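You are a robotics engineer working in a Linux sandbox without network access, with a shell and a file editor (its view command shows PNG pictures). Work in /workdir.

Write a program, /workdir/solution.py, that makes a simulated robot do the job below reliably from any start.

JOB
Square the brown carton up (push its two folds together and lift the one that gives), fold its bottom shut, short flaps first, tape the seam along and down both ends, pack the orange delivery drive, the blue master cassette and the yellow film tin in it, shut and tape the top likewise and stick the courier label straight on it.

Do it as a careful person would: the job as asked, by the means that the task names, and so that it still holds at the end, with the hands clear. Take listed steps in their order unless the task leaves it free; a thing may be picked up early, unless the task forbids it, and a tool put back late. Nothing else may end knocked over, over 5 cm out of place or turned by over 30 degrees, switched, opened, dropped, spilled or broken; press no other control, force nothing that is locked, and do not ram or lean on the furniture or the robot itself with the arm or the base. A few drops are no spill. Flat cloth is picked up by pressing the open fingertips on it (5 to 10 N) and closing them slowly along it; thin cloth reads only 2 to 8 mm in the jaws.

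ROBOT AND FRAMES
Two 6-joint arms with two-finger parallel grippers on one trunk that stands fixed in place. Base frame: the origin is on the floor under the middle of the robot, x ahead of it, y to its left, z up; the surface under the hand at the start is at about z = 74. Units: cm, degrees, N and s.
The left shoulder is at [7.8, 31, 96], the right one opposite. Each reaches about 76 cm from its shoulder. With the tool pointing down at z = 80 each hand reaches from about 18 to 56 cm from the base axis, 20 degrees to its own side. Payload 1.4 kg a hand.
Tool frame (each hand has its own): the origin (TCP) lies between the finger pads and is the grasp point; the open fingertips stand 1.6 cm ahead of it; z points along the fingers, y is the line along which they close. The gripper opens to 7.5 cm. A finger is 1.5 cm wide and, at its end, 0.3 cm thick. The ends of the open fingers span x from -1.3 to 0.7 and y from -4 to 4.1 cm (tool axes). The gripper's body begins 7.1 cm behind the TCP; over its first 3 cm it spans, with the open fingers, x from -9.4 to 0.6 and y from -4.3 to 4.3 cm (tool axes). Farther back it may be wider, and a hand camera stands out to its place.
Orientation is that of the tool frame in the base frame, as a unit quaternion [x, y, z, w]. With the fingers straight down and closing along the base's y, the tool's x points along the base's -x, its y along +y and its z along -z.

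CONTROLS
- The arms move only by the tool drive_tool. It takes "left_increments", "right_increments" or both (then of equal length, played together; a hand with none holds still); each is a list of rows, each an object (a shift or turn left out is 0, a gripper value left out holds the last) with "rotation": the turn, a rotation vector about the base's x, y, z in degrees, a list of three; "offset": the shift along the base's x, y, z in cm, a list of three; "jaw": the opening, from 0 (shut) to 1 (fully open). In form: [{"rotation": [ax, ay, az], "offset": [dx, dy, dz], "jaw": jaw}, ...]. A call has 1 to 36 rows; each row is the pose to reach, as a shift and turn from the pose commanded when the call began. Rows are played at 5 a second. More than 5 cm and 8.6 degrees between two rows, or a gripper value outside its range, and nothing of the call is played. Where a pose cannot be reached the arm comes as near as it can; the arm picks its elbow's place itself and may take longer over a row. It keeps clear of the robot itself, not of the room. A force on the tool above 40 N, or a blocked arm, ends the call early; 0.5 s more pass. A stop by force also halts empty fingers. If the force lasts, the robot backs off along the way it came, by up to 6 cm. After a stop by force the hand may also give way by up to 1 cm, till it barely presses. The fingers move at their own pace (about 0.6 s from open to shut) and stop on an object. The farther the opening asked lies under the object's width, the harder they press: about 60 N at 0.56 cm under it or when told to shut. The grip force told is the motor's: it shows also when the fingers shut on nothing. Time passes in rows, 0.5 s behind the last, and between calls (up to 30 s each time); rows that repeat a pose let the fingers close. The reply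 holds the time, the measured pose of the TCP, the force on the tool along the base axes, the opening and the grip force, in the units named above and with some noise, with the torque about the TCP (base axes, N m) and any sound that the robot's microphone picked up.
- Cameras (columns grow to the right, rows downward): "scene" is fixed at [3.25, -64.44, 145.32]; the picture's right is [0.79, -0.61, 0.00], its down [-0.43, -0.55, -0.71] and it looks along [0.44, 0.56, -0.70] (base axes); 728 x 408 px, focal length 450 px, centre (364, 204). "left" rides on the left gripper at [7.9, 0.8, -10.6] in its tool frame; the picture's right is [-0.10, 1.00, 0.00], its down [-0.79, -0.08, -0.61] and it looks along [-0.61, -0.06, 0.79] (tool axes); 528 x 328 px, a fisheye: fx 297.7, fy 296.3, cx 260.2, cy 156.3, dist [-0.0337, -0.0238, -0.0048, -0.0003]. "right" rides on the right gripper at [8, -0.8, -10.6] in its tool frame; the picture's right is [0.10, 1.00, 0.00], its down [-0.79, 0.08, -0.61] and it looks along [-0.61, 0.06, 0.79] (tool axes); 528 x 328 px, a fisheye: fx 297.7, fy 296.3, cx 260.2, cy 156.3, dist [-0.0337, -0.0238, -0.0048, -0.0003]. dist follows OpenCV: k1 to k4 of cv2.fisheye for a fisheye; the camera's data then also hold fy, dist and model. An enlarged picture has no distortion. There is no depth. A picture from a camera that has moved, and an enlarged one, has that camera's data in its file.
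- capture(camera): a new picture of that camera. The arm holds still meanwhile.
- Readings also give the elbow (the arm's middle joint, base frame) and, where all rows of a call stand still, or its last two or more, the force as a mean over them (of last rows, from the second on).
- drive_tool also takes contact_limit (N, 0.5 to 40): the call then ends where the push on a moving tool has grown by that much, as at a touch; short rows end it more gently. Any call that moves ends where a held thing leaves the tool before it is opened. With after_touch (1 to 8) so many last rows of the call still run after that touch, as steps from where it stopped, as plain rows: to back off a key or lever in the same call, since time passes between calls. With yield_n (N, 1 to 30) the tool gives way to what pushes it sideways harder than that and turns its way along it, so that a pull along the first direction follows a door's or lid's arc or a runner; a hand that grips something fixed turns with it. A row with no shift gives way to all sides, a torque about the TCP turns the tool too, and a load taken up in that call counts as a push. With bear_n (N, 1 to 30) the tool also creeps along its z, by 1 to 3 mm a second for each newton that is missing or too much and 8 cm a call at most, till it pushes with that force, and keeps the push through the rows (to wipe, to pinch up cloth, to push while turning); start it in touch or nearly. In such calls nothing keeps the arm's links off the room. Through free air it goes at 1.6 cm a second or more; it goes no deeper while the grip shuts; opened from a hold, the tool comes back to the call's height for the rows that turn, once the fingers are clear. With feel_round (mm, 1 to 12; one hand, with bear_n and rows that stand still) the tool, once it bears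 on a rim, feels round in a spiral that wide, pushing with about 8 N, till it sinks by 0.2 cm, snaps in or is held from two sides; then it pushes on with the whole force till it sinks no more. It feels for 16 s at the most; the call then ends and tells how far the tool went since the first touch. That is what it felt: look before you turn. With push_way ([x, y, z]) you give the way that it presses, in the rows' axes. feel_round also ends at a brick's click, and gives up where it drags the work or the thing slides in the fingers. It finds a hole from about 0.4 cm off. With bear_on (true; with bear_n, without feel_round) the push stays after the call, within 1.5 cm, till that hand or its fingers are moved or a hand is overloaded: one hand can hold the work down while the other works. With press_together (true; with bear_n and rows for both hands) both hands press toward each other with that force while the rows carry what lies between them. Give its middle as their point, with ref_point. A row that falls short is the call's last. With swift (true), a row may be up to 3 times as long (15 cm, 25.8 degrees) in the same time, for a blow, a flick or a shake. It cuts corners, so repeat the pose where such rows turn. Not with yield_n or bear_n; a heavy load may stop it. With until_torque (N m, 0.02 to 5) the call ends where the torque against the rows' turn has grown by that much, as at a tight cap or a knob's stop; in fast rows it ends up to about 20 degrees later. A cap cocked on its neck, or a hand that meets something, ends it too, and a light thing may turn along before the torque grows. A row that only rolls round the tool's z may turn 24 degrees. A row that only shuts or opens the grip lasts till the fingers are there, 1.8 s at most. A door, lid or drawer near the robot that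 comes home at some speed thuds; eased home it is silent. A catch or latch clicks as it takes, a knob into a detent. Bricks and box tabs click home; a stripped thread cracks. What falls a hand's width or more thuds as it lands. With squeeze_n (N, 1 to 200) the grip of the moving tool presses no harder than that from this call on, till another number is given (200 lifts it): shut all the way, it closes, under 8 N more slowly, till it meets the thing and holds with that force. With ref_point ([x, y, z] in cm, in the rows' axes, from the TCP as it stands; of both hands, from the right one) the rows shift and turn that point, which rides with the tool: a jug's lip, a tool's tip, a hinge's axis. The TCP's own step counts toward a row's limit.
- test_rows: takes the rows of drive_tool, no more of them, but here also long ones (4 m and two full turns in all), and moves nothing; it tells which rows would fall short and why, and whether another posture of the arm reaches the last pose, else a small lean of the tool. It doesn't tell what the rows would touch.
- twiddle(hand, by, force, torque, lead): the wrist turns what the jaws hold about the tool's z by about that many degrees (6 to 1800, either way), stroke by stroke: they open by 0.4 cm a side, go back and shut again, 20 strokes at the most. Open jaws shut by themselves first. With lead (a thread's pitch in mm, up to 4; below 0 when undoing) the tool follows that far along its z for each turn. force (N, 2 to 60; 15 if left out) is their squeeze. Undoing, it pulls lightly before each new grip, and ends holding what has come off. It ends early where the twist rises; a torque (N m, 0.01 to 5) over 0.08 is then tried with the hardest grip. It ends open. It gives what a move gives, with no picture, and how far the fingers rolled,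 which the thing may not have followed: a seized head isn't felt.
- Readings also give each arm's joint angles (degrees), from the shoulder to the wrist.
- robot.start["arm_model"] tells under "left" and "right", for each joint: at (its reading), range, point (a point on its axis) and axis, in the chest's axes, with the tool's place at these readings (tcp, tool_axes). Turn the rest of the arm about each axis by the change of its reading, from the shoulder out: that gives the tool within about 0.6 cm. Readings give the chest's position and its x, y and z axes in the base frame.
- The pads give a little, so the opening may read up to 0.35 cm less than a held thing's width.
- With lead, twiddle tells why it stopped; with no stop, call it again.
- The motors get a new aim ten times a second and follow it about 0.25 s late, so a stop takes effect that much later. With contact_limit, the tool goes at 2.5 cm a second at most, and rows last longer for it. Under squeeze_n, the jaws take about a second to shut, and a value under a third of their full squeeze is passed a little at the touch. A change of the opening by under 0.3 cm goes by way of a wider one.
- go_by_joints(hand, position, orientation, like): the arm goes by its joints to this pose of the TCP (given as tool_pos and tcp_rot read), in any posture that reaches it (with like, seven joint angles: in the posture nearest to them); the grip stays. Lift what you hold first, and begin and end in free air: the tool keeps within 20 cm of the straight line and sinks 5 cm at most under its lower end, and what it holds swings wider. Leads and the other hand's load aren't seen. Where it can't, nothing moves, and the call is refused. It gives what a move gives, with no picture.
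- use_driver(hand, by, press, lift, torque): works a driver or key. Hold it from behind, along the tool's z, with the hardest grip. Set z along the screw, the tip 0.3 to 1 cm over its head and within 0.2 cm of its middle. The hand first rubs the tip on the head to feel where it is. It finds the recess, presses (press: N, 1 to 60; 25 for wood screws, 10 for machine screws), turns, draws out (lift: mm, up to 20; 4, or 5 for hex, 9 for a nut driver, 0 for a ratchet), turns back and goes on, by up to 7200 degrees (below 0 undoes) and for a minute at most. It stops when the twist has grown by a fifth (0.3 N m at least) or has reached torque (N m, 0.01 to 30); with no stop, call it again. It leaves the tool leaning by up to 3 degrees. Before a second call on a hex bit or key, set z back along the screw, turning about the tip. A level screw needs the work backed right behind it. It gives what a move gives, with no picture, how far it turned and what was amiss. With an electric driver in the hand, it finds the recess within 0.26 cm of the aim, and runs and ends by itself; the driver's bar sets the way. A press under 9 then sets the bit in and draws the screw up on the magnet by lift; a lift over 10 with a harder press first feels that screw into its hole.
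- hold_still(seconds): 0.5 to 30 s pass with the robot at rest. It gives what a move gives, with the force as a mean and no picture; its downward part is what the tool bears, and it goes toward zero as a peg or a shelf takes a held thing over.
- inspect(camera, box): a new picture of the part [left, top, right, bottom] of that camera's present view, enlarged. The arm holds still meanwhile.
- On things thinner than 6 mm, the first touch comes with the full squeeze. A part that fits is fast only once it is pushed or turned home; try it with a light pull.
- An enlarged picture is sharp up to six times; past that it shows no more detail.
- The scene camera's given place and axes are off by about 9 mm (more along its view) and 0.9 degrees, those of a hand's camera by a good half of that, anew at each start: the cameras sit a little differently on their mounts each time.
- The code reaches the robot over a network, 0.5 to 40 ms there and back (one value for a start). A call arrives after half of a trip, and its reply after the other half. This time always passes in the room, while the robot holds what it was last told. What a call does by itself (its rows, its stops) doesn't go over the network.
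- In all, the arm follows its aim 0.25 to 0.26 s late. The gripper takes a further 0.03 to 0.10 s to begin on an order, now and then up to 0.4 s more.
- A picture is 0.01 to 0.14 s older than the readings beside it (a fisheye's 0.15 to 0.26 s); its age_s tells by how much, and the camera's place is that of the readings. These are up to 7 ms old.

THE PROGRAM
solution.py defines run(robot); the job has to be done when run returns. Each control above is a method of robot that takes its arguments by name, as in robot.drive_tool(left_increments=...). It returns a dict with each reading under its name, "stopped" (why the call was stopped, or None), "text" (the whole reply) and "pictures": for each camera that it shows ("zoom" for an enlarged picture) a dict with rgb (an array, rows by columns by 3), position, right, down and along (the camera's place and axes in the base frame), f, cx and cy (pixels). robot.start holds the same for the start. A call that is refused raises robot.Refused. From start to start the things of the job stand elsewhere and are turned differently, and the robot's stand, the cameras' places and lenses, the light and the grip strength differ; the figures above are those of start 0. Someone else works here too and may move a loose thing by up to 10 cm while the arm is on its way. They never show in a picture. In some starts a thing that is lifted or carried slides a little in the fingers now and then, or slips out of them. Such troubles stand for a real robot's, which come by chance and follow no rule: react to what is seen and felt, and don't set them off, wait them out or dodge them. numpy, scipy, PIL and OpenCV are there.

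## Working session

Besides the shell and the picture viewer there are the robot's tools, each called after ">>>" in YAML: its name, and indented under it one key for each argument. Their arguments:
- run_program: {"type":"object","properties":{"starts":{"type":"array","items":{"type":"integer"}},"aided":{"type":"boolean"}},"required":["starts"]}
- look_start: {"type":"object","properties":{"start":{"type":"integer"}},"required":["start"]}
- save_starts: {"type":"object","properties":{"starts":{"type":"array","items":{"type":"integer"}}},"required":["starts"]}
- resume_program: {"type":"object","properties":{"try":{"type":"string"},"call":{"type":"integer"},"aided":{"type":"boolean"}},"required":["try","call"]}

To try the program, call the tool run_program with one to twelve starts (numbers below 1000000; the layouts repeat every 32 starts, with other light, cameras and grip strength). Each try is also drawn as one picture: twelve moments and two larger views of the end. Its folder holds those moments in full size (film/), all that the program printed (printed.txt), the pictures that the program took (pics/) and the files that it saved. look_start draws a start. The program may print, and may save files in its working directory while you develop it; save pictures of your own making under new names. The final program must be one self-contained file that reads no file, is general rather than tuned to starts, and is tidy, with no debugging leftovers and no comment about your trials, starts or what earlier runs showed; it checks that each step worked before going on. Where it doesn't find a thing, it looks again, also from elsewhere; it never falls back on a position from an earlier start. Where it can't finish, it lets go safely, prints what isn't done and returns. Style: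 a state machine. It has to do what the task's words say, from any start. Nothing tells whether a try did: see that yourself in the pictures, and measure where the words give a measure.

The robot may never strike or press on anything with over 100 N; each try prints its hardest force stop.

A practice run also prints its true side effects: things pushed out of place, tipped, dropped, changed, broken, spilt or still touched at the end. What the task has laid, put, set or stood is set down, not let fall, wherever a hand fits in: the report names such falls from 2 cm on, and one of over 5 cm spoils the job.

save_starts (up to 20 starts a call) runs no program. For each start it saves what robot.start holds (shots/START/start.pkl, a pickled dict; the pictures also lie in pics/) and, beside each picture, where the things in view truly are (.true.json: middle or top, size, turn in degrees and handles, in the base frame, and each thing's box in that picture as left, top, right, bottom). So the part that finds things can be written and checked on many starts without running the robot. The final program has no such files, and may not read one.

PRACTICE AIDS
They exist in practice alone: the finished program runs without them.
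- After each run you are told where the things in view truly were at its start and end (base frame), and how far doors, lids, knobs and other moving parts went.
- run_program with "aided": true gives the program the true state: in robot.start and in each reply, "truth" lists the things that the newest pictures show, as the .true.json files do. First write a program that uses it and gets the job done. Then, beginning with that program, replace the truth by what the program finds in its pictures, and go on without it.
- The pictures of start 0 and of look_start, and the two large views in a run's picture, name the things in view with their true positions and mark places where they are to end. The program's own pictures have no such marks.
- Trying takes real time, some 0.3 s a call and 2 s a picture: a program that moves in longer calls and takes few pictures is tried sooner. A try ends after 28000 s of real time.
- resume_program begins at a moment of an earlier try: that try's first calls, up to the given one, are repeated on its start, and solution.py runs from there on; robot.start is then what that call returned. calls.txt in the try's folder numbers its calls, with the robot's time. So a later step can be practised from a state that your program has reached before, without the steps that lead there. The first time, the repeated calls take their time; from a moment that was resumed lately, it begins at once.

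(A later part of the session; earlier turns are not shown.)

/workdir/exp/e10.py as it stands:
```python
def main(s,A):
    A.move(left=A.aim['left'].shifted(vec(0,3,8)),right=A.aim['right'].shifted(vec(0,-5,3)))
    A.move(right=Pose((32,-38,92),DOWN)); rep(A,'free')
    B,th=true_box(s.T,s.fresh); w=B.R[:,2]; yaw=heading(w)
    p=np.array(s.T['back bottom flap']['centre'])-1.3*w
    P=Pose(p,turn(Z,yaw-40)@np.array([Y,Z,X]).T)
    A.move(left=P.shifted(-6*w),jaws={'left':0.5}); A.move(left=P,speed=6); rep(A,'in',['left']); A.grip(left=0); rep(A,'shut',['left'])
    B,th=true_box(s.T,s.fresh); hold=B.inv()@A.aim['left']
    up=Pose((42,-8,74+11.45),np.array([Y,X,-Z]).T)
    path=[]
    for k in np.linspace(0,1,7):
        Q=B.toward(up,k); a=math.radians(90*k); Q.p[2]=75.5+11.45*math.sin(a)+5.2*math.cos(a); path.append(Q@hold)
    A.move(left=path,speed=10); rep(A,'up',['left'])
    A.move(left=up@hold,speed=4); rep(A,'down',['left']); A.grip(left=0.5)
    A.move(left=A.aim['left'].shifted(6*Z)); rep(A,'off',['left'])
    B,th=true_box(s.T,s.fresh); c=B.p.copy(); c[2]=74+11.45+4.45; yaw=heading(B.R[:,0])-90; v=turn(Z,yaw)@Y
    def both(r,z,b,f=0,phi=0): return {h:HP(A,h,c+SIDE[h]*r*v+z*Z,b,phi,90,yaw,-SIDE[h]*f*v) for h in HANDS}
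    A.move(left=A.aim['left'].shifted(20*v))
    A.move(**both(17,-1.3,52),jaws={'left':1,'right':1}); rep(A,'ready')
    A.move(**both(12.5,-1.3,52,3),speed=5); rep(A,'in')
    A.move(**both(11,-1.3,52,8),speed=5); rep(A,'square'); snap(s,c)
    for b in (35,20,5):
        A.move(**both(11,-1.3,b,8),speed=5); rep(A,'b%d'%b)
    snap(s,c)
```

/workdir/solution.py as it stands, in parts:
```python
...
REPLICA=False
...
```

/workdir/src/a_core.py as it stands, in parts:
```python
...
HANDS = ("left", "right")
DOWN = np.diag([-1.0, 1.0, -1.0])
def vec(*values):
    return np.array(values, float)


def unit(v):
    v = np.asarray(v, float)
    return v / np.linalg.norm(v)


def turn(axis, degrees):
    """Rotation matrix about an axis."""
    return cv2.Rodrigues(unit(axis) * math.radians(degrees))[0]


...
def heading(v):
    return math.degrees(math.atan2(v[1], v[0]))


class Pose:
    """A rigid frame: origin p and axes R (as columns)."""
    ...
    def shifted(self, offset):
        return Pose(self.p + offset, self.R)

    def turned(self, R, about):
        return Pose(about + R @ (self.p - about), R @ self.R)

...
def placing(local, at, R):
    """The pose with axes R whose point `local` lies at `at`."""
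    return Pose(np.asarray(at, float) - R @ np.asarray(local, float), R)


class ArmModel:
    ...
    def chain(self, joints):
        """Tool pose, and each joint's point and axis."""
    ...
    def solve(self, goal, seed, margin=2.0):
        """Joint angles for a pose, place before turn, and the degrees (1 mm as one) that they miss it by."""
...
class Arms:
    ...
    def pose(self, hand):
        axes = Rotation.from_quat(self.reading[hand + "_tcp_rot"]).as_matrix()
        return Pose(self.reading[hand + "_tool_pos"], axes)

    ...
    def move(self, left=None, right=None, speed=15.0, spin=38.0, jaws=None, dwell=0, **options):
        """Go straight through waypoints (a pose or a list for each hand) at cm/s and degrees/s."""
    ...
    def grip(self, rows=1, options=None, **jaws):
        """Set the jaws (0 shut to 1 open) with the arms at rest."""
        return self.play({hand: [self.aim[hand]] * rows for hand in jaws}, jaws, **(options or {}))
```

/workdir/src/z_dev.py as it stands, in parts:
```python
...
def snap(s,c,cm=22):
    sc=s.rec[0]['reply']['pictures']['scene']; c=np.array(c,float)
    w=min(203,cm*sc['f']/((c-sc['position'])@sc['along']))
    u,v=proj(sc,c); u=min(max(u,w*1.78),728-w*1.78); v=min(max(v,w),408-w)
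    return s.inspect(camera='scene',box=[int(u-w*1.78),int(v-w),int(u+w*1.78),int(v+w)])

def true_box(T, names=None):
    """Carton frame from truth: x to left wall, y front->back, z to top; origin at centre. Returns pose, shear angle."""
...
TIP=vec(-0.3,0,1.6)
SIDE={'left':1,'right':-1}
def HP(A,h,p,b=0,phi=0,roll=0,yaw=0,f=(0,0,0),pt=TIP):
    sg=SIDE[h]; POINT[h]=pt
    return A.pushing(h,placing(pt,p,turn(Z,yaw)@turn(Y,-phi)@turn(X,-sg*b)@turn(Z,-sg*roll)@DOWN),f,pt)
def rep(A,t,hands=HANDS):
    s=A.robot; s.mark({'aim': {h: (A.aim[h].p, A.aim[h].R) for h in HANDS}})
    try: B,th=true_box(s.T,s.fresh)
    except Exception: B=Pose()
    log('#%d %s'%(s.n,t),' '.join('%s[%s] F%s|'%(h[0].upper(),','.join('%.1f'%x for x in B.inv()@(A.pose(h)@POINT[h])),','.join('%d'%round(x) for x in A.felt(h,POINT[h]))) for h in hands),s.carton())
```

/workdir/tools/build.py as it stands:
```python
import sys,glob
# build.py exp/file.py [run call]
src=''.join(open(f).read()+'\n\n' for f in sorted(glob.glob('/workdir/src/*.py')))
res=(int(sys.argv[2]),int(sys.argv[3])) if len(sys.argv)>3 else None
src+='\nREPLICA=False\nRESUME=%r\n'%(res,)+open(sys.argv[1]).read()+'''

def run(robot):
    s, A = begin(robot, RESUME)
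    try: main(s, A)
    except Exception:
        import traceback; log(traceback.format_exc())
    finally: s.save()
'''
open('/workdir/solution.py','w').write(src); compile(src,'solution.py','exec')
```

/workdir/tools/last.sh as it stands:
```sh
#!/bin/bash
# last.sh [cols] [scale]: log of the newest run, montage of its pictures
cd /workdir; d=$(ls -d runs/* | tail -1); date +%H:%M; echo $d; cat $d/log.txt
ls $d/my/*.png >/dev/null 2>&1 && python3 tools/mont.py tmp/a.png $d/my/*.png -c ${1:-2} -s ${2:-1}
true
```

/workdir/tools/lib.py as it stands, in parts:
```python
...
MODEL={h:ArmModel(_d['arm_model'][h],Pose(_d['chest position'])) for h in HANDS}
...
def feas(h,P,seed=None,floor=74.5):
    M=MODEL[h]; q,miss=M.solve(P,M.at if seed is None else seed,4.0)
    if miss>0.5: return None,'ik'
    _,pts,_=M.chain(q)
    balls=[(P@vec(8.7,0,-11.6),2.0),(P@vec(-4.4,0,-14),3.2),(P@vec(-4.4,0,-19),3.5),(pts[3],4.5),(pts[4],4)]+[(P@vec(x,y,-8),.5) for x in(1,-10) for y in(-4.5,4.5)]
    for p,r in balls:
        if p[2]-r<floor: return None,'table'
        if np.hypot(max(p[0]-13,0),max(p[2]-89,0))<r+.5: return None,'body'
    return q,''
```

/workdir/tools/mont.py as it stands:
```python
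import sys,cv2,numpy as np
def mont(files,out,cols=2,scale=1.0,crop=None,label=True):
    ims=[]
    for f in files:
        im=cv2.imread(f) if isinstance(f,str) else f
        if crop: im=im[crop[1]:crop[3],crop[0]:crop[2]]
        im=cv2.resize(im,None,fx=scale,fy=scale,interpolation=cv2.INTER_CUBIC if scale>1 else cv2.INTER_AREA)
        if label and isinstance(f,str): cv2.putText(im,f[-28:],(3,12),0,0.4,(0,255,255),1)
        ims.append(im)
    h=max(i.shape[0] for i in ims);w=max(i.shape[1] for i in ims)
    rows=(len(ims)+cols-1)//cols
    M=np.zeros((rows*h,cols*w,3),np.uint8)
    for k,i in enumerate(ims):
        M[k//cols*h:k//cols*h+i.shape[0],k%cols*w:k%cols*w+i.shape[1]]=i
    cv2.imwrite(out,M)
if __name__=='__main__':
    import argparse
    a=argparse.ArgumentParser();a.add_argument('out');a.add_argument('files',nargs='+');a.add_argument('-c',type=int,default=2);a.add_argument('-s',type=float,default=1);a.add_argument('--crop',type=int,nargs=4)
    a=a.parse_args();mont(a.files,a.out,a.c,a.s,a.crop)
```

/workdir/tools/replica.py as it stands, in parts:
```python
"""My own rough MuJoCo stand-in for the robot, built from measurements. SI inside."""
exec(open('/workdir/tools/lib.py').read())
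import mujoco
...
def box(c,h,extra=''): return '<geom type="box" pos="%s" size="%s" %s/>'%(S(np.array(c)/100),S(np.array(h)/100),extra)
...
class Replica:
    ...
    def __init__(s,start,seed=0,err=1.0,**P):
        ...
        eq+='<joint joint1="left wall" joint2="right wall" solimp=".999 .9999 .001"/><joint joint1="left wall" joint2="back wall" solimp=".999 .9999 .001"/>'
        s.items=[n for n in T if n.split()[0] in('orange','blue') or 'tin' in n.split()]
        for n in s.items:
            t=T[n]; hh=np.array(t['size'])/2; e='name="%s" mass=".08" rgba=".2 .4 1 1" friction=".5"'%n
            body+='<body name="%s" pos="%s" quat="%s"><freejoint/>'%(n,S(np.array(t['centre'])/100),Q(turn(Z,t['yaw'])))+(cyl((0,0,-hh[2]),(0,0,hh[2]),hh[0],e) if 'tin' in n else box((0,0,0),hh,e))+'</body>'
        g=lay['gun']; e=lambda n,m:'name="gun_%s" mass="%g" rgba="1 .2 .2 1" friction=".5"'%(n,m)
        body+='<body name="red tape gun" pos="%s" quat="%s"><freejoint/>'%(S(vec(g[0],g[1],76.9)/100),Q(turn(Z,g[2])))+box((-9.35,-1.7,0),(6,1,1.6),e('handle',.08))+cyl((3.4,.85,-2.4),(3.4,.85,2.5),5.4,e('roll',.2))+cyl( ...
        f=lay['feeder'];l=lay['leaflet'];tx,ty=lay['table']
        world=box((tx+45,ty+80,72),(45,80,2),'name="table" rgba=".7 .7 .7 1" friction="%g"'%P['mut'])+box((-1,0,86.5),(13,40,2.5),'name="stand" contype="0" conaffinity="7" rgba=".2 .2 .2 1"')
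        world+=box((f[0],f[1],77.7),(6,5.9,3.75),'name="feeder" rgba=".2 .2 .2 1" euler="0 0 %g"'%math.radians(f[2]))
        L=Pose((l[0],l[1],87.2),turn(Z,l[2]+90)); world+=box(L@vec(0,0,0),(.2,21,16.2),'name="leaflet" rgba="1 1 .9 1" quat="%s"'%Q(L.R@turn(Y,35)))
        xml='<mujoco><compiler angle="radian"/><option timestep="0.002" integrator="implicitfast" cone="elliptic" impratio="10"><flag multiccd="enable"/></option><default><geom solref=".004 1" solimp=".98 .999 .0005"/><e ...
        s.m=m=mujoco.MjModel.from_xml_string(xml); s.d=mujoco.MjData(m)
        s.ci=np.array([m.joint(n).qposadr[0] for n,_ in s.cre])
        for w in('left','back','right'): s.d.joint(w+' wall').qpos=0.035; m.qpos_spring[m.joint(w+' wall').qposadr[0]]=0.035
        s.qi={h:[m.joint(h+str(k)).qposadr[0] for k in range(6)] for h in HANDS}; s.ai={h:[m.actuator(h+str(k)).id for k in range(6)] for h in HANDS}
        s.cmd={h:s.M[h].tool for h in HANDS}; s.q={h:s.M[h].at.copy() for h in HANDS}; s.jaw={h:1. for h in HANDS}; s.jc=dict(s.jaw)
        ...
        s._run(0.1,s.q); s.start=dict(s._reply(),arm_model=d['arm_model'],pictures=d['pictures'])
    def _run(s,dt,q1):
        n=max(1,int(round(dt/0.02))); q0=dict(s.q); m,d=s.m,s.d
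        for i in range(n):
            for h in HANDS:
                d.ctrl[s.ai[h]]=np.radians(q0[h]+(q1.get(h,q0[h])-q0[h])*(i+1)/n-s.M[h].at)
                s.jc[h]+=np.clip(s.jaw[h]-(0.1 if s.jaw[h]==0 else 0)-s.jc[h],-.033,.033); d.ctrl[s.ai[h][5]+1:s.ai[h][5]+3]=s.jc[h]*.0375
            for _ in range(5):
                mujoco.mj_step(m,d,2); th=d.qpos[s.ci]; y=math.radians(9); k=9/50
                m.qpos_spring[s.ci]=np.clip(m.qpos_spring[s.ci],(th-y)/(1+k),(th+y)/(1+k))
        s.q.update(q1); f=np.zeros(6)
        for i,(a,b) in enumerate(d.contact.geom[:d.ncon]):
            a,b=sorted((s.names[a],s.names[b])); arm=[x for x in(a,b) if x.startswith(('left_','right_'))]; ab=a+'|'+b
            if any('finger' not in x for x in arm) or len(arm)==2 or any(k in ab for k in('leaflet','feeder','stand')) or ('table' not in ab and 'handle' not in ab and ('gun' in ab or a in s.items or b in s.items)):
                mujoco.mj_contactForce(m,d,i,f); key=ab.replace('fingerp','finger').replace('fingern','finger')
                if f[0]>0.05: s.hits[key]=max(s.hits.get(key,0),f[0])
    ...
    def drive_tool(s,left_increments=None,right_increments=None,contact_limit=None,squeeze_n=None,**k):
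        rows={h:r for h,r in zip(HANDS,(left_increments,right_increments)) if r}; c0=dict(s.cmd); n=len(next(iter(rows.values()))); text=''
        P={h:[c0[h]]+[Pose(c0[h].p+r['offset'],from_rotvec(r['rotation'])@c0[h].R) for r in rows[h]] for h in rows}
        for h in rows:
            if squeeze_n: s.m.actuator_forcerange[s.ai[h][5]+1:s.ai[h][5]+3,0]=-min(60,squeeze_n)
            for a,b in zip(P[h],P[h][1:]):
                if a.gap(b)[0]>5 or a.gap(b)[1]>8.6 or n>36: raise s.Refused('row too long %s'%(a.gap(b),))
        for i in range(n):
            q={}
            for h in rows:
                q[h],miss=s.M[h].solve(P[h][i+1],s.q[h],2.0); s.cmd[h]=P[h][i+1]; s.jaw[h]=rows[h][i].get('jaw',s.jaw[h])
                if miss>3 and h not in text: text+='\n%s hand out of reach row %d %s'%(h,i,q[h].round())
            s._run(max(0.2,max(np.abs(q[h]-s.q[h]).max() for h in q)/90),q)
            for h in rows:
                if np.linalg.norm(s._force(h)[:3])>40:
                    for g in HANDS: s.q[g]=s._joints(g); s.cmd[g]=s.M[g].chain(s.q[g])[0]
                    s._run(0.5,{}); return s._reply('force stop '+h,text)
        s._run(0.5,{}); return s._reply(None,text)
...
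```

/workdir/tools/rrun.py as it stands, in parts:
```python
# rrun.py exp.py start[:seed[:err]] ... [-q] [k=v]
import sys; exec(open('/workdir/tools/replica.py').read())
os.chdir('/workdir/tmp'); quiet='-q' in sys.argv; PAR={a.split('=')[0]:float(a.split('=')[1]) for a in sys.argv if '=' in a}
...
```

>>> resume_program:
  try: "015_start7"
  call: 40
  aided: true

```text
start 7: the program ran to its end; ended at 77 s after 18 calls; force stops 0; side effects: none; picture: runs/019_start7/film.png
truly, at the start (base frame, cm): brown carton middle [38.5, -2.8, 74.2], turned -79.0 degrees; orange delivery drive middle [51.6, 28.0, 75.0], turned -88.0 degrees; brown carton inside top [34.4, -3.6, 80.8], turned -79.0 degrees; blue master cassette middle [37.4, 24.3, 74.8], turned -139.0 degrees; yellow film tin middle [60.0, 6.1, 75.0], turned -176.0 degrees; courier label middle [59.3, 22.2, 81.5], turned -86.0 degrees; brown carton front bottom flap middle [30.5, -4.3, 74.2], turned to 0.0 degrees (shut 90.0, open 0.0); brown carton back bottom flap middle [32.9, -17.1, 75.0], turned to 0.0 degrees (shut 90.0, open 0.0); brown carton left bottom flap middle [30.2, -0.8, 74.8], turned to 0.0 degrees (shut 90.0, open 0.0); brown carton back wall middle [40.9, -15.5, 75.0], turned to 178.0 degrees (shut 90.0, open 0.0); brown carton left wall middle [37.8, 0.7, 74.8], turned to 2.0 degrees (shut 90.0, open 0.0); brown carton right bottom flap middle [34.0, -20.4, 74.4], turned to -0.0 degrees (shut 90.0, open 0.0); brown carton right wall middle [41.6, -19.0, 74.4], turned to 2.0 degrees (shut 90.0, open 0.0); brown carton front top flap middle [46.5, -1.2, 74.2], turned to 0.0 degrees (shut 90.0, open 0.0); brown carton left top flap middle [45.4, 2.1, 74.8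], turned to 0.0 degrees (shut 90.0, open 0.0); brown carton back top flap middle [48.9, -14.0, 75.0], turned to 0.0 degrees (shut 90.0, open 0.0)
truly, at the end (base frame, cm): brown carton middle [52.1, -5.6, 74.2], turned -101.0 degrees; orange delivery drive middle [51.6, 28.0, 75.0], turned -88.0 degrees; blue master cassette middle [37.4, 24.3, 74.8], turned -139.0 degrees; courier label middle [59.3, 22.2, 81.5], turned -86.0 degrees; brown carton back wall middle [50.7, -13.3, 84.9], turned to 127.1 degrees (shut 90.0, open 0.0); brown carton back top flap middle [58.7, -14.8, 84.9], turned to 0.0 degrees (shut 90.0, open 0.0); brown carton back bottom flap middle [42.7, -11.8, 85.0], turned to -0.8 degrees (shut 90.0, open 0.0); brown carton right wall middle [49.5, -19.4, 79.4], turned to 52.9 degrees (shut 90.0, open 0.0); brown carton left wall middle [53.2, 0.5, 79.7], turned to 52.9 degrees (shut 90.0, open 0.0); brown carton right top flap middle [57.1, -20.8, 79.4], turned to -0.0 degrees (shut 90.0, open 0.0); brown carton left bottom flap middle [45.6, 1.9, 79.6], turned to 0.8 degrees (shut 90.0, open 0.0); brown carton right bottom flap middle [42.0, -17.8, 79.6], turned to 5.3 degrees (shut 90.0, open 0.0); brown carton front top flap middle [60.1, -7.1, 74.2], turned to 0.3 degrees (shut 90.0, open 0.0); brown carton front bottom flap middle [44.1, -4.1, 74.2], turned to -0.0 degrees (shut 90.0, open 0.0); red tape gun middle [48.7, -35.6, 76.9], turned 4.0 degrees; carton leaflet middle [77.9, -11.5, 87.3], turned -90.0 degrees
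truly, parts that move: brown carton front bottom flap turns from 90 (shut) to 0 (open) degrees: 0 at the start, -0.2 to 0.8 on the way, -0 at the end; brown carton back bottom flap turns from 90 (shut) to 0 (open) degrees: 0 at the start, -0.8 to 0 on the way, -0.8 at the end; brown carton left bottom flap turns from 90 (shut) to 0 (open) degrees: 0 at the start, 0 to 5.9 on the way, 0.8 at the end; brown carton back wall turns from 90 (shut) to 0 (open) degrees: 178 at the start, 81.4 to 178 on the way, 127.1 at the end; brown carton left wall turns from 90 (shut) to 0 (open) degrees: 2 at the start, 2 to 98.6 on the way, 52.9 at the end; brown carton right bottom flap turns from 90 (shut) to 0 (open) degrees: -0 at the start, -0 to 19.5 on the way, 5.3 at the end; brown carton right wall turns from 90 (shut) to 0 (open) degrees: 2 at the start, 2 to 98.6 on the way, 52.9 at the end; brown carton front top flap turns from 90 (shut) to 0 (open) degrees: 0 at the start, 0 to 0.3 on the way, 0.3 at the end
```

```bash
cd /workdir && tools/last.sh 2 0.7 | cut -c1-260
```

```text
04:07
runs/019_start7
#42 free L[10.1,7.3,-15.7] F-2,3,2| R[-31.6,10.9,-13.5] F0,0,0| box 51.4,-9.4,79.5 y-11 r0 p90 th53 bot 0/5/0/0
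  #43 left hand out of reach, approached as far as the arm can: row 14 (row 14: the arm would meet the robot's body; short by 0.5 cm and 4.0 degrees)
  #44 left hand out of reach, approached as far as the arm can: row 1 (row 1: the arm would meet the robot's body; short by 1.1 cm and 4.0 degrees)
#44 in L[-2.1,5.8,-14.6] F0,0,0| box 51.4,-9.4,79.5 y-11 r0 p90 th53 bot 0/5/0/0
#45 shut L[-2.0,5.5,-14.6] F0,0,0| box 51.4,-9.4,79.5 y-11 r0 p90 th53 bot 0/5/0/0
#46 up L[-1.1,21.7,-3.3] F-1,1,-1| box 51.4,-9.4,79.5 y-11 r0 p90 th53 bot 0/5/0/0
#47 down L[-1.2,20.1,-3.3] F2,-3,-1| box 51.4,-9.4,79.5 y-11 r0 p90 th53 bot 0/5/0/0
  #49 left hand out of reach, approached as far as the arm can: row 2 (row 2: the arm can't take that pose from this posture; short by 1.1 cm and 1.0 degrees)
#49 off L[-1.3,24.9,-3.0] F0,0,0| box 51.4,-9.4,79.5 y-11 r0 p90 th53 bot 0/5/0/0
#51 ready L[17.1,10.1,-0.1] F1,1,2| R[-16.9,9.1,0.1] F1,0,-1| box 51.4,-9.4,79.5 y-11 r0 p90 th53 bot 0/5/0/0
#52 in L[11.2,10.4,-0.6] F1,0,2| R[-11.3,9.3,-0.2] F0,0,-1| box 51.4,-9.4,79.5 y-11 r0 p90 th53 bot 0/5/0/0
#53 square L[7.1,10.9,-1.3] F1,0,1| R[-8.0,10.4,-0.6] F0,0,0| box 51.4,-9.4,79.5 y-11 r0 p90 th53 bot 0/5/0/0
#55 b35 L[6.2,11.5,-0.8] F2,-1,2| R[-6.9,10.8,-0.2] F0,0,1| box 51.4,-9.4,79.5 y-11 r0 p90 th53 bot 0/5/0/0
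#56 b20 L[5.4,11.1,-0.5] F1,-1,2| R[-6.2,10.6,0.3] F0,0,1| box 51.4,-9.4,79.5 y-11 r0 p90 th53 bot 0/5/0/0
#57 b5 L[6.0,10.2,-0.0] F1,0,1| R[-6.4,9.9,0.7] F0,-1,1| box 51.4,-9.4,79.5 y-11 r0 p90 th53 bot 0/5/0/0
```

```bash
cd /workdir && python3 - <<'E'
s=open('tools/replica.py').read()
s=s.replace('''                if miss>3 and h not in text: text+='\\n%s hand out of reach row %d %s'%(h,i,q[h].round())
''','''                if miss>3 and h not in text: text+='\\n%s hand out of reach row %d %s'%(h,i,q[h].round())
                if body_gap(s.M[h],q[h])<0 and 'BODY' not in text: text+='\\nBODY %s row %d'%(h,i)
''')
s=s.replace('''    def _run(s,dt,q1):''','''    def put(s,B,th,flaps={}):
        d=vec(-math.cos(math.radians(th)),math.sin(math.radians(th)),0); s.d.joint('carton').qpos[:]=np.r_[B@(10*X-6.5*d)/100,Rotation.from_matrix(B.R).as_quat(scalar_first=True)]
        for n,a in [(w+' wall',th) for w in('left','back','right')]+list(flaps.items()):
            s.d.joint(n).qpos=math.radians(a); s.m.qpos_spring[s.m.joint(n).qposadr[0]]=math.radians(a)
        s._run(0.3,{}); s.hits={}
    def _run(s,dt,q1):''')
s=s.replace("box((-1,0,86.5),(13,40,2.5)","box((1,0,82),(13,40,2.5)")
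open('tools/replica.py','w').write(s)
s=open('tools/lib.py').read()
s=s.replace("        if np.hypot(max(p[0]-13,0),max(p[2]-89,0))<r+.5: return None,'body'\n","    if body_gap(M,q)<0: return None,'body'\n")
s+='''
def body_gap(M,q):
    P,pts,_=M.chain(q); g=[]
    for p,r in ((P@vec(8.7,0,-11.6),4.1),(pts[3],7.3),(pts[4],7.3),(P@vec(-4.4,0,-18),5.5),(P@vec(-4.4,0,-8),6.7)):
        g.append(np.hypot(max(p[0]-14.2,0),max(p[2]-84.5,0))-r); g.append(np.linalg.norm(np.r_[(p-pts[0])[:2],max(0,p[2]-96)])-5-r)
    return min(g)
'''
open('tools/lib.py','w').write(s)
s=open('exp/e10.py').read()
a=s.index("    A.move(left=A.aim['left'].shifted(vec(0,3,8))"); b=s.index("    B,th=true_box(s.T,s.fresh); hold")
s=s[:a]+'''    if REPLICA:
        s._r.put(Pose((51.4,-9.4,79.5),turn(Z,-11)@np.array([Y,Z,X]).T),53); A.move(right=Pose((32,-38,92),DOWN))
    B,th=true_box(s.T,s.fresh); w=B.R[:,2]; yaw=heading(w); v=np.cross(Z,w)
    p=np.array(s.T['back bottom flap']['centre'])-2.0*w; edge=B.p+11.45*w; edge[2]=74
    P0=Pose(p,turn(Z,yaw-40)@np.array([Y,Z,X]).T); P=P0.turned(turn(v,25),p)
    A.move(left=[A.aim['left'].shifted(6*Z),P.shifted(-5*w+Z)],jaws={'left':0.5}); A.move(left=P,speed=6); rep(A,'in',['left']); A.grip(left=0.22)
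    A.move(left=P0.turned(turn(v,25),edge).shifted(-4*w)); A.grip(left=0); rep(A,'shut',['left'])
'''+s[b:]
s=s.replace("a=math.radians(90*k)","a=math.radians(25+65*k)").replace("A.move(left=A.aim['left'].shifted(6*Z)); rep(A,'off'","A.move(left=A.aim['left']@Pose((0,0,-7))); rep(A,'off'")
open('exp/e10.py','w').write(s)
E
python3 tools/rrun.py exp/e10.py 7;python3 tools/build.py exp/e10.py 19 42
```

```text
== 7 mu 1.15 tor 0.004 fr 1.15 crease 1.02 mass 0.07 mut 0.475
#3 in L[-7.3,2.7,-9.3] F-3,2,2| box 51.0,-11.4,77.0 y-11 r0 p90 th24
#6 shut L[-7.1,3.5,-9.6] F0,0,0| box 50.1,-11.5,81.0 y-13 r-0 p111 th27 bot 0/0/0/-5 top 0/0/2/0
  #7 stopped: force stop left
#7 up L[-7.4,3.1,-9.1] F0,0,0| box 41.8,-9.7,87.4 y-2 r-7 p179 th30 bot 0/-4/0/6
  #8 stopped: force stop left
#8 down L[-7.5,3.3,-9.1] F0,0,0| box 41.8,-9.5,87.4 y-1 r-6 p176 th30 bot 0/0/0/2 top -1/1/2/-1
  #10 stopped: force stop left
#10 off L[-4.3,1.6,-12.8] F0,0,0| box 42.0,-10.8,85.4 y3 r0 p-180 th27
#12 ready L[16.8,0.0,-3.0] F0,-1,-1| R[-17.3,-0.3,-3.1] F0,-1,0| box 42.1,-10.9,85.4 y4 r0 p180 th27 bot 5/0/-7/0 top 0/0/0/2
  #13 HIT back bottom flap|right_body 2.1
#13 in L[13.6,-0.7,-3.7] F-1,1,1| R[-10.3,0.2,-3.4] F0,-2,1| box 42.3,-12.6,85.4 y3 r-0 p-180 th33 bot 5/0/-5/1 top 0/-1/-1/2
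  #14 HIT back bottom flap|right_body 5.4, right bottom flap|right_body 2.1
#14 square L[12.0,-1.7,-3.7] F-2,6,2| R[-9.0,1.7,-3.4] F1,-7,1| box 41.9,-12.8,85.5 y-1 r1 p180 th52 bot 1/1/0/0 top 0/0/-1/2
  #15 HIT front bottom flap|left_body 4.9, back bottom flap|right_body 4.7, right bottom flap|right_body 0.9
#15 b35 L[8.9,-1.5,-4.4] F-2,3,2| R[-9.1,1.5,-4.2] F2,-4,2| box 42.6,-11.3,85.8 y0 r2 p-180 th48 bot 3/0/0/3 top 0/0/-1/2
  #16 HIT back bottom flap|right_body 2.6, front bottom flap|left_body 2.7
#16 b20 L[10.0,-1.1,-3.8] F-2,5,1| R[-9.3,1.4,-4.4] F1,-5,4| box 42.6,-11.5,85.4 y2 r0 p180 th44 bot 1/0/0/2
  #17 HIT left_finger1|right_finger1 6.2
#17 b5 L[7.0,-1.4,-4.8] F0,2,3| R[-7.9,-0.2,-4.2] F-1,-1,5| box 43.4,-11.2,85.4 y-4 r0 p179 th28 bot 5/-1/-11/3 top 0/-3/-10/5
```

```bash
cd /workdir && cat > exp/e11.py <<'E'
def main(s,A):
    l=A.pose('left')@TIP; r=A.pose('right')@TIP; m=(l+r)/2; d0=(r-l)/2; n=np.linalg.norm(d0); d1=n*unit(vec(2.7,-10,0))
    def hold(p,d,phi,b=48,f=3,yaw=0,fz=0):
        return {h:HP(A,h,p-SIDE[h]*d,b,phi,0,yaw,SIDE[h]*f*unit(d)+fz*Z) for h in HANDS}
    end=vec(41,-9,95.2)
    for k in (0.3,0.6,0.85,1):
        A.move(**hold(m+(end-m)*k,n*unit(d0+(d1-d0)*k*k),30-15*k,yaw=8-8*k),speed=6); rep(A,'k%.1f'%k)
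    end[2]=93.2; A.move(**hold(end,d1,15),speed=4); rep(A,'down'); snap(s,end-8*Z,16)
    for a in (20,40,60,80,92):
        c,sn=math.cos(math.radians(a)),math.sin(math.radians(a)); p=end.copy(); p[2]=89.7+3.5*c+0.5*sn
        A.move(**hold(p,d1+3.5*sn*Y,15,48-a*0.25,f=5*c,fz=-4*sn),speed=4); rep(A,'a%d'%a)
    snap(s,end-8*Z,16)
    A.move(**{h:A.aim[h].shifted(vec(0,SIDE[h]*8,7)) for h in HANDS},speed=5); rep(A,'off'); snap(s,end-8*Z,16)
E
python3 tools/build.py exp/e11.py 15 34
```

```text
(no output)
```

>>> resume_program:
  try: "015_start7"
  call: 34
  aided: true

```text
start 7: the program ran to its end; ended at 57 s after 14 calls; force stops 0; side effects: none; picture: runs/020_start7/film.png
truly, at the start (base frame, cm): brown carton middle [38.5, -2.8, 74.2], turned -79.0 degrees; orange delivery drive middle [51.6, 28.0, 75.0], turned -88.0 degrees; brown carton inside top [34.4, -3.6, 80.8], turned -79.0 degrees; blue master cassette middle [37.4, 24.3, 74.8], turned -139.0 degrees; yellow film tin middle [60.0, 6.1, 75.0], turned -176.0 degrees; courier label middle [59.3, 22.2, 81.5], turned -86.0 degrees; brown carton front bottom flap middle [30.5, -4.3, 74.2], turned to 0.0 degrees (shut 90.0, open 0.0); brown carton back bottom flap middle [32.9, -17.1, 75.0], turned to 0.0 degrees (shut 90.0, open 0.0); brown carton left bottom flap middle [30.2, -0.8, 74.8], turned to 0.0 degrees (shut 90.0, open 0.0); brown carton back wall middle [40.9, -15.5, 75.0], turned to 178.0 degrees (shut 90.0, open 0.0); brown carton left wall middle [37.8, 0.7, 74.8], turned to 2.0 degrees (shut 90.0, open 0.0); brown carton right bottom flap middle [34.0, -20.4, 74.4], turned to -0.0 degrees (shut 90.0, open 0.0); brown carton right wall middle [41.6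, -19.0, 74.4], turned to 2.0 degrees (shut 90.0, open 0.0); brown carton front top flap middle [46.5, -1.2, 74.2], turned to 0.0 degrees (shut 90.0, open 0.0); brown carton left top flap middle [45.4, 2.1, 74.8], turned to 0.0 degrees (shut 90.0, open 0.0); brown carton back top flap middle [48.9, -14.0, 75.0], turned to 0.0 degrees (shut 90.0, open 0.0)
truly, at the end (base frame, cm): brown carton middle [33.9, -9.0, 85.4], turned -81.0 degrees; orange delivery drive middle [51.6, 28.0, 75.0], turned -88.0 degrees; brown carton inside top [40.4, -8.0, 89.6], turned -81.0 degrees; blue master cassette middle [37.4, 24.3, 74.8], turned -139.0 degrees; courier label middle [59.3, 22.2, 81.5], turned -86.0 degrees; brown carton right bottom flap middle [42.1, -17.6, 92.7], turned to 28.6 degrees (shut 90.0, open 0.0); brown carton left bottom flap middle [38.9, -0.5, 92.8], turned to 24.8 degrees (shut 90.0, open 0.0); brown carton left wall middle [39.0, 0.9, 85.4], turned to 79.6 degrees (shut 90.0, open 0.0); brown carton right wall middle [42.1, -19.2, 85.4], turned to 79.6 degrees (shut 90.0, open 0.0); brown carton back bottom flap middle [47.4, -9.2, 93.5], turned to -2.5 degrees (shut 90.0, open 0.0); brown carton front bottom flap middle [33.8, -9.1, 93.5], turned to -1.7 degrees (shut 90.0, open 0.0); brown carton left top flap middle [39.0, 0.9, 77.7], turned to 0.0 degrees (shut 90.0, open 0.0); brown carton back wall middle [47.2, -9.3, 85.4], turned to 100.4 degrees (shut 90.0, open 0.0); brown carton right top flap middle [42.1, -19.2, 77.7], turned to -0.0 degrees (shut 90.0, open 0.0); red tape gun middle [48.7, -35.6, 76.9], turned 4.0 degrees; brown carton front top flap middle [33.9, -9.0, 77.3], turned to 1.5 degrees (shut 90.0, open 0.0)
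truly, parts that move: brown carton front bottom flap turns from 90 (shut) to 0 (open) degrees: 0 at the start, -6.4 to 0.8 on the way, -1.7 at the end; brown carton back bottom flap turns from 90 (shut) to 0 (open) degrees: 0 at the start, -7 to 0 on the way, -2.5 at the end; brown carton left bottom flap turns from 90 (shut) to 0 (open) degrees: 0 at the start, 0 to 53.8 on the way, 24.8 at the end; brown carton back wall turns from 90 (shut) to 0 (open) degrees: 178 at the start, 89.8 to 178 on the way, 100.4 at the end; brown carton left wall turns from 90 (shut) to 0 (open) degrees: 2 at the start, 2 to 90.2 on the way, 79.6 at the end; brown carton right bottom flap turns from 90 (shut) to 0 (open) degrees: -0 at the start, -0 to 55.5 on the way, 28.6 at the end; brown carton right wall turns from 90 (shut) to 0 (open) degrees: 2 at the start, 2 to 90.2 on the way, 79.6 at the end; brown carton front top flap turns from 90 (shut) to 0 (open) degrees: 0 at the start, 0 to 1.5 on the way, 1.5 at the end
```

```bash
cd /workdir && tools/last.sh 3 0.6 | cut -c1-260
```

```text
04:09
runs/020_start7
#35 k0.3 L[9.6,-1.0,-8.3] F1,0,-2| R[-10.3,2.5,-8.1] F0,-2,0| box 48.5,-8.6,83.8 y9 r-11 p96 th82 bot 4/4/0/0
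#36 k0.6 L[9.7,-0.9,-8.3] F0,1,-3| R[-10.3,2.4,-8.1] F1,-2,0| box 48.1,-8.6,85.8 y8 r-7 p112 th82 bot 5/5/0/0
#37 k0.8 L[9.8,-1.0,-8.4] F0,1,-2| R[-10.2,2.1,-8.0] F1,-2,0| box 46.6,-8.4,87.0 y8 r-2 p133 th82 bot 5/5/0/0
#38 k1.0 L[9.8,-1.1,-8.6] F0,1,-2| R[-10.3,1.8,-7.8] F1,-3,0| box 40.5,-9.4,86.8 y7 r-4 p-178 th81 bot 5/4/0/0
#39 down L[9.7,-1.0,-8.4] F0,4,1| R[-10.1,1.7,-8.0] F1,-4,1| box 40.8,-9.1,85.5 y8 r-1 p-180 th80 bot 5/7/0/0
#41 a20 L[9.1,-1.1,-8.3] F-2,6,4| R[-9.4,1.8,-7.9] F1,-6,3| box 40.8,-9.0,85.4 y8 r0 p180 th80 bot 15/16/0/0
#42 a40 L[8.3,-1.2,-8.0] F-2,7,6| R[-8.6,2.0,-7.6] F0,-6,5| box 40.8,-9.0,85.4 y8 r0 p180 th80 bot 28/31/-2/-2
#43 a60 L[7.7,-1.4,-7.6] F-2,7,9| R[-8.1,2.2,-7.4] F0,-6,9| box 40.8,-9.0,85.4 y8 r0 p-180 th80 bot 40/40/-4/-4 top 0/0/0/1
#44 a80 L[7.4,-1.4,-7.2] F-2,6,11| R[-7.7,2.3,-7.1] F-2,-6,12| box 41.0,-9.1,85.4 y8 r0 p-180 th81 bot 48/50/-6/-6 top 0/0/0/2
#45 a92 L[7.2,-1.4,-7.0] F-2,5,13| R[-7.5,2.3,-6.8] F-3,-5,13| box 41.2,-9.1,85.4 y8 r0 p180 th82 bot 53/55/-6/-7 top 0/0/0/3
#47 off L[16.0,-0.6,-9.3] F0,-1,-2| R[-15.0,-0.0,-10.2] F0,0,-1| box 40.6,-9.1,85.4 y9 r0 p180 th80 bot 24/28/-1/-2 top 0/0/1/3?
```

```bash
cd /workdir
cat > exp/e12.py <<'E'
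def main(s,A):
    def at(B,a,f,out=0,lv=5.6):
        yaw=heading(B.R[:,0])-90; v=B.R[:,0]; w=np.cross(v,Z); c,sn=math.cos(math.radians(a)),math.sin(math.radians(a)); o={}
        for h in HANDS:
            e=SIDE[h]*v; n=c*e+sn*Z
            o[h]=HP(A,h,B.p+10.17*e+4.45*Z+lv*(c*Z-sn*e)+(0.4+out)*n-(1+SIDE[h]*0.7)*w,np.interp(a,(25,90,130),(40,18,12)),20,0,yaw,-f*n)
        return o
    def go(K,sp=6): A.move(**{h:[k[h] for k in K] for h in HANDS},speed=sp)
    for top in (70,90,110,130):
        B,th=true_box(s.T,s.fresh); a0=s.T['right bottom flap']['now']
        go([at(B,a0,0,3),at(B,a0,0,0.5)],10)
        go([at(B,a,min(0.27*(a-a0),3+0.07*a)) for a in np.linspace(a0,top,6)]); rep(A,'top%d'%top)
        if top==130: snap(s,B.p+4*Z,13); s.capture(camera='right')
        go([at(B,a,0) for a in np.linspace(top,top-40,4)]+[at(B,top-40,0,2)]); rep(A,'rest')
    snap(s,B.p+4*Z,13)
E
python3 tools/build.py exp/e12.py 20 47
```

```text
(no output)
```

>>> resume_program:
  try: "020_start7"
  call: 47
  aided: true

```text
start 7: the program ran to its end; ended at 81 s after 15 calls; force stops 0; side effects: none; picture: runs/021_start7/film.png
truly, at the start (base frame, cm): brown carton middle [38.5, -2.8, 74.2], turned -79.0 degrees; orange delivery drive middle [51.6, 28.0, 75.0], turned -88.0 degrees; brown carton inside top [34.4, -3.6, 80.8], turned -79.0 degrees; blue master cassette middle [37.4, 24.3, 74.8], turned -139.0 degrees; yellow film tin middle [60.0, 6.1, 75.0], turned -176.0 degrees; courier label middle [59.3, 22.2, 81.5], turned -86.0 degrees; brown carton front bottom flap middle [30.5, -4.3, 74.2], turned to 0.0 degrees (shut 90.0, open 0.0); brown carton back bottom flap middle [32.9, -17.1, 75.0], turned to 0.0 degrees (shut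 90.0, open 0.0); brown carton left bottom flap middle [30.2, -0.8, 74.8], turned to 0.0 degrees (shut 90.0, open 0.0); brown carton back wall middle [40.9, -15.5, 75.0], turned to 178.0 degrees (shut 90.0, open 0.0); brown carton left wall middle [37.8, 0.7, 74.8], turned to 2.0 degrees (shut 90.0, open 0.0); brown carton right bottom flap middle [34.0, -20.4, 74.4], turned to -0.0 degrees (shut 90.0, open 0.0); brown carton right wall middle [41.6, -19.0, 74.4], turned to 2.0 degrees (shut 90.0, open 0.0); brown carton front top flap middle [46.5, -1.2, 74.2], turned to 0.0 degrees (shut 90.0, open 0.0); brown carton left top flap middle [45.4, 2.1, 74.8], turned to 0.0 degrees (shut 90.0, open 0.0); brown carton back top flap middle [48.9, -14.0, 75.0], turned to 0.0 degrees (shut 90.0, open 0.0)
truly, at the end (base frame, cm): brown carton middle [34.0, -8.8, 85.4], turned -85.0 degrees; orange delivery drive middle [51.6, 28.0, 75.0], turned -88.0 degrees; blue master cassette middle [37.4, 24.3, 74.8], turned -139.0 degrees; yellow film tin middle [60.0, 6.1, 75.0], turned -176.0 degrees; courier label middle [59.3, 22.2, 81.5], turned -86.0 degrees; brown carton left bottom flap middle [39.8, -0.3, 86.9], turned to 152.9 degrees (shut 90.0, open 0.0); brown carton right bottom flap middle [41.6, -17.6, 86.9], turned to 153.1 degrees (shut 90.0, open 0.0); brown carton front bottom flap middle [33.9, -8.8, 93.5], turned to -1.4 degrees (shut 90.0, open 0.0); brown carton left wall middle [39.8, 1.2, 85.4], turned to 83.5 degrees (shut 90.0, open 0.0); brown carton right wall middle [41.6, -19.1, 85.4], turned to 83.5 degrees (shut 90.0, open 0.0); brown carton back bottom flap middle [47.5, -9.1, 93.5], turned to -1.4 degrees (shut 90.0, open 0.0); brown carton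 back wall middle [47.4, -9.1, 85.4], turned to 96.5 degrees (shut 90.0, open 0.0); brown carton left top flap middle [39.8, 1.2, 77.7], turned to 0.0 degrees (shut 90.0, open 0.0); brown carton right top flap middle [41.6, -19.1, 77.7], turned to -0.0 degrees (shut 90.0, open 0.0); brown carton front top flap middle [34.1, -8.8, 77.3], turned to 1.2 degrees (shut 90.0, open 0.0); brown carton back top flap middle [47.4, -9.1, 77.3], turned to 0.4 degrees (shut 90.0, open 0.0)
truly, parts that move: brown carton front bottom flap turns from 90 (shut) to 0 (open) degrees: 0 at the start, -6.4 to 0.8 on the way, -1.4 at the end; brown carton back bottom flap turns from 90 (shut) to 0 (open) degrees: 0 at the start, -7 to 0 on the way, -1.4 at the end; brown carton left bottom flap turns from 90 (shut) to 0 (open) degrees: 0 at the start, 0 to 157.8 on the way, 152.9 at the end; brown carton back wall turns from 90 (shut) to 0 (open) degrees: 178 at the start, 89.8 to 178 on the way, 96.5 at the end; brown carton left wall turns from 90 (shut) to 0 (open) degrees: 2 at the start, 2 to 90.2 on the way, 83.5 at the end; brown carton right bottom flap turns from 90 (shut) to 0 (open) degrees: -0 at the start, -0 to 153.2 on the way, 153.1 at the end; brown carton right wall turns from 90 (shut) to 0 (open) degrees: 2 at the start, 2 to 90.2 on the way, 83.5 at the end; brown carton front top flap turns from 90 (shut) to 0 (open) degrees: 0 at the start, -1.8 to 5 on the way, 1.2 at the end
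```

```bash
cd /workdir && tools/last.sh 3 0.7 | cut -c1-260
```

```text
04:12
runs/021_start7
#49 top70 L[5.1,-1.8,-6.1] F0,1,6| R[-4.7,-0.5,-6.1] F1,-1,4| box 40.3,-9.1,85.4 y9 r-0 p180 th87 bot 82/81/-1/-1 top 0/0/3/0
#50 rest L[9.2,-1.7,-10.4] F1,-1,-1| R[-9.4,-0.6,-10.5] F1,0,-1| box 40.7,-9.1,85.4 y9 r-0 p-180 th84 bot 48/40/-2/-1
#52 top90 L[5.6,-2.4,-2.4] F0,-2,3| R[-5.1,-0.5,-3.8] F0,0,6| box 40.0,-8.9,85.4 y9 r-0 p-180 th87 bot 126/109/-1/-1 top 0/0/5/0
#53 rest L[7.0,-1.6,-9.8] F1,0,-1| R[-7.7,-0.1,-9.8] F0,0,0| box 40.6,-8.8,85.4 y9 r-0 p-180 th87 bot 83/56/-1/-1 top 0/0/0/1
#55 top110 L[7.7,-2.9,-0.4] F0,-3,5| R[-6.2,-1.6,-0.9] F-1,2,5| box 40.1,-9.0,85.4 y8 r-0 p-180 th85 bot 157/143/-1/-1 top 0/0/3/0
#56 rest L[5.6,-2.2,-8.2] F1,-1,-1| R[-5.9,-0.3,-8.3] F0,0,-1| box 40.8,-8.7,85.4 y6 r-0 p-180 th87 bot 103/102/-1/-1
#58 top130 L[7.7,-2.3,-0.1] F0,-3,5| R[-6.7,-0.5,-0.3] F0,3,4| box 40.4,-9.1,85.4 y4 r-0 p-180 th84 bot 157/153/-1/-1 top 0/0/1/0
#61 rest L[4.8,-1.6,-6.3] F0,0,-2| R[-4.3,-0.1,-6.4] F0,0,-2| box 40.7,-8.9,85.4 y5 r0 p180 th84 bot 152/153/-1/-1 top 0/0/1/0
```

View /workdir/tmp/a.png

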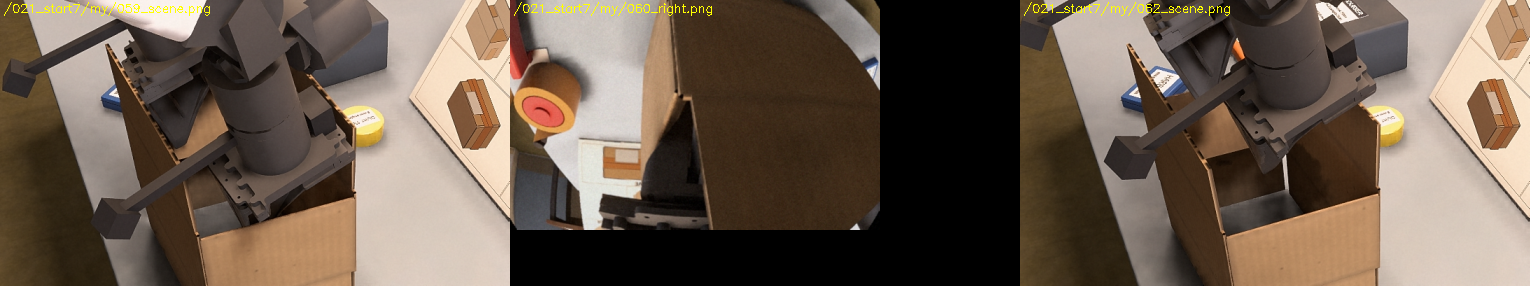

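```bash
cd /workdir
cat > tmp/an.py <<'E'
exec(open('/workdir/tools/lib.py').read())
ROLLER=vec(14.1,-5,0); M=MODEL['right']
def room(P):
    best=-99
    for seed in ([10,25,80,60,50,-90],[10,25,80,60,30,-20],[10,30,100,0,50,-100]):
        q,miss=M.solve(P,np.array(seed,float),-40)
        if miss<1 and 0<q[4]<180 and q[2]>0: return min(M.room(q),3*body_gap(M,q)+10)
    return best
for beta in (0,20,42):
  hold=Pose((-6,-1.7,0.0),turn(Y,-beta)@DOWN)
  for c in ((38,-5),(44,-5),(44,-15),(50,-5)):
    o=''
    for psi in (-30,0,30,60,90):
        e=turn(Z,psi)@X; r=[]
        for grp in (((11.6,85.6,5),(11.6,91,10),(11.6,79,5)),((-11.6,90,55),(-11.6,78,55),(-11.6,78,33))):
            r.append(min(room(placing(ROLLER,vec(*c,z)+d*e,turn(Z,psi)@turn(Y,-a)@np.array([-Z,X,-Y]).T)@hold) for d,z,a in grp))
        o+=' | psi%d %3d %3d'%(psi,*r)
    print('beta',beta,c,o)
E
python3 tmp/an.py
```

```text
beta 0 (38, -5)  | psi-30 -99 -99 | psi0 -99 -99 | psi30 -99 -35 | psi60 -99 -99 | psi90 -99 -99
beta 0 (44, -5)  | psi-30 -99 -99 | psi0 -99 -99 | psi30 -99 -99 | psi60 -99 -99 | psi90 -99 -99
beta 0 (44, -15)  | psi-30 -99 -99 | psi0 -99 -31 | psi30 -99 -99 | psi60 -99 -99 | psi90 -99 -99
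beta 0 (50, -5)  | psi-30 -99 -99 | psi0 -99 -99 | psi30 -99 -99 | psi60 -99 -99 | psi90 -99 -99
beta 20 (38, -5)  | psi-30 -33 -99 | psi0   1 -99 | psi30 -99 -25 | psi60 -99 -99 | psi90 -99 -99
beta 20 (44, -5)  | psi-30 -32 -99 | psi0   4 -99 | psi30 -99 -25 | psi60 -99 -99 | psi90 -99 -99
beta 20 (44, -15)  | psi-30 -17 -99 | psi0 -99  -3 | psi30 -99 -36 | psi60 -99 -99 | psi90 -99 -99
beta 20 (50, -5)  | psi-30 -31 -99 | psi0 -99 -99 | psi30 -99 -27 | psi60 -99 -99 | psi90 -99 -99
beta 42 (38, -5)  | psi-30 -20 -99 | psi0   9 -99 | psi30 -99 -14 | psi60 -99 -36 | psi90 -99 -99
beta 42 (44, -5)  | psi-30 -18 -99 | psi0 -99 -99 | psi30 -99   0 | psi60 -99 -99 | psi90 -99 -99
beta 42 (44, -15)  | psi-30  -4 -99 | psi0 -99 -11 | psi30 -99 -26 | psi60 -99 -99 | psi90 -99 -99
beta 42 (50, -5)  | psi-30 -17 -99 | psi0 -99 -99 | psi30 -99   9 | psi60 -99 -99 | psi90 -99 -99
```

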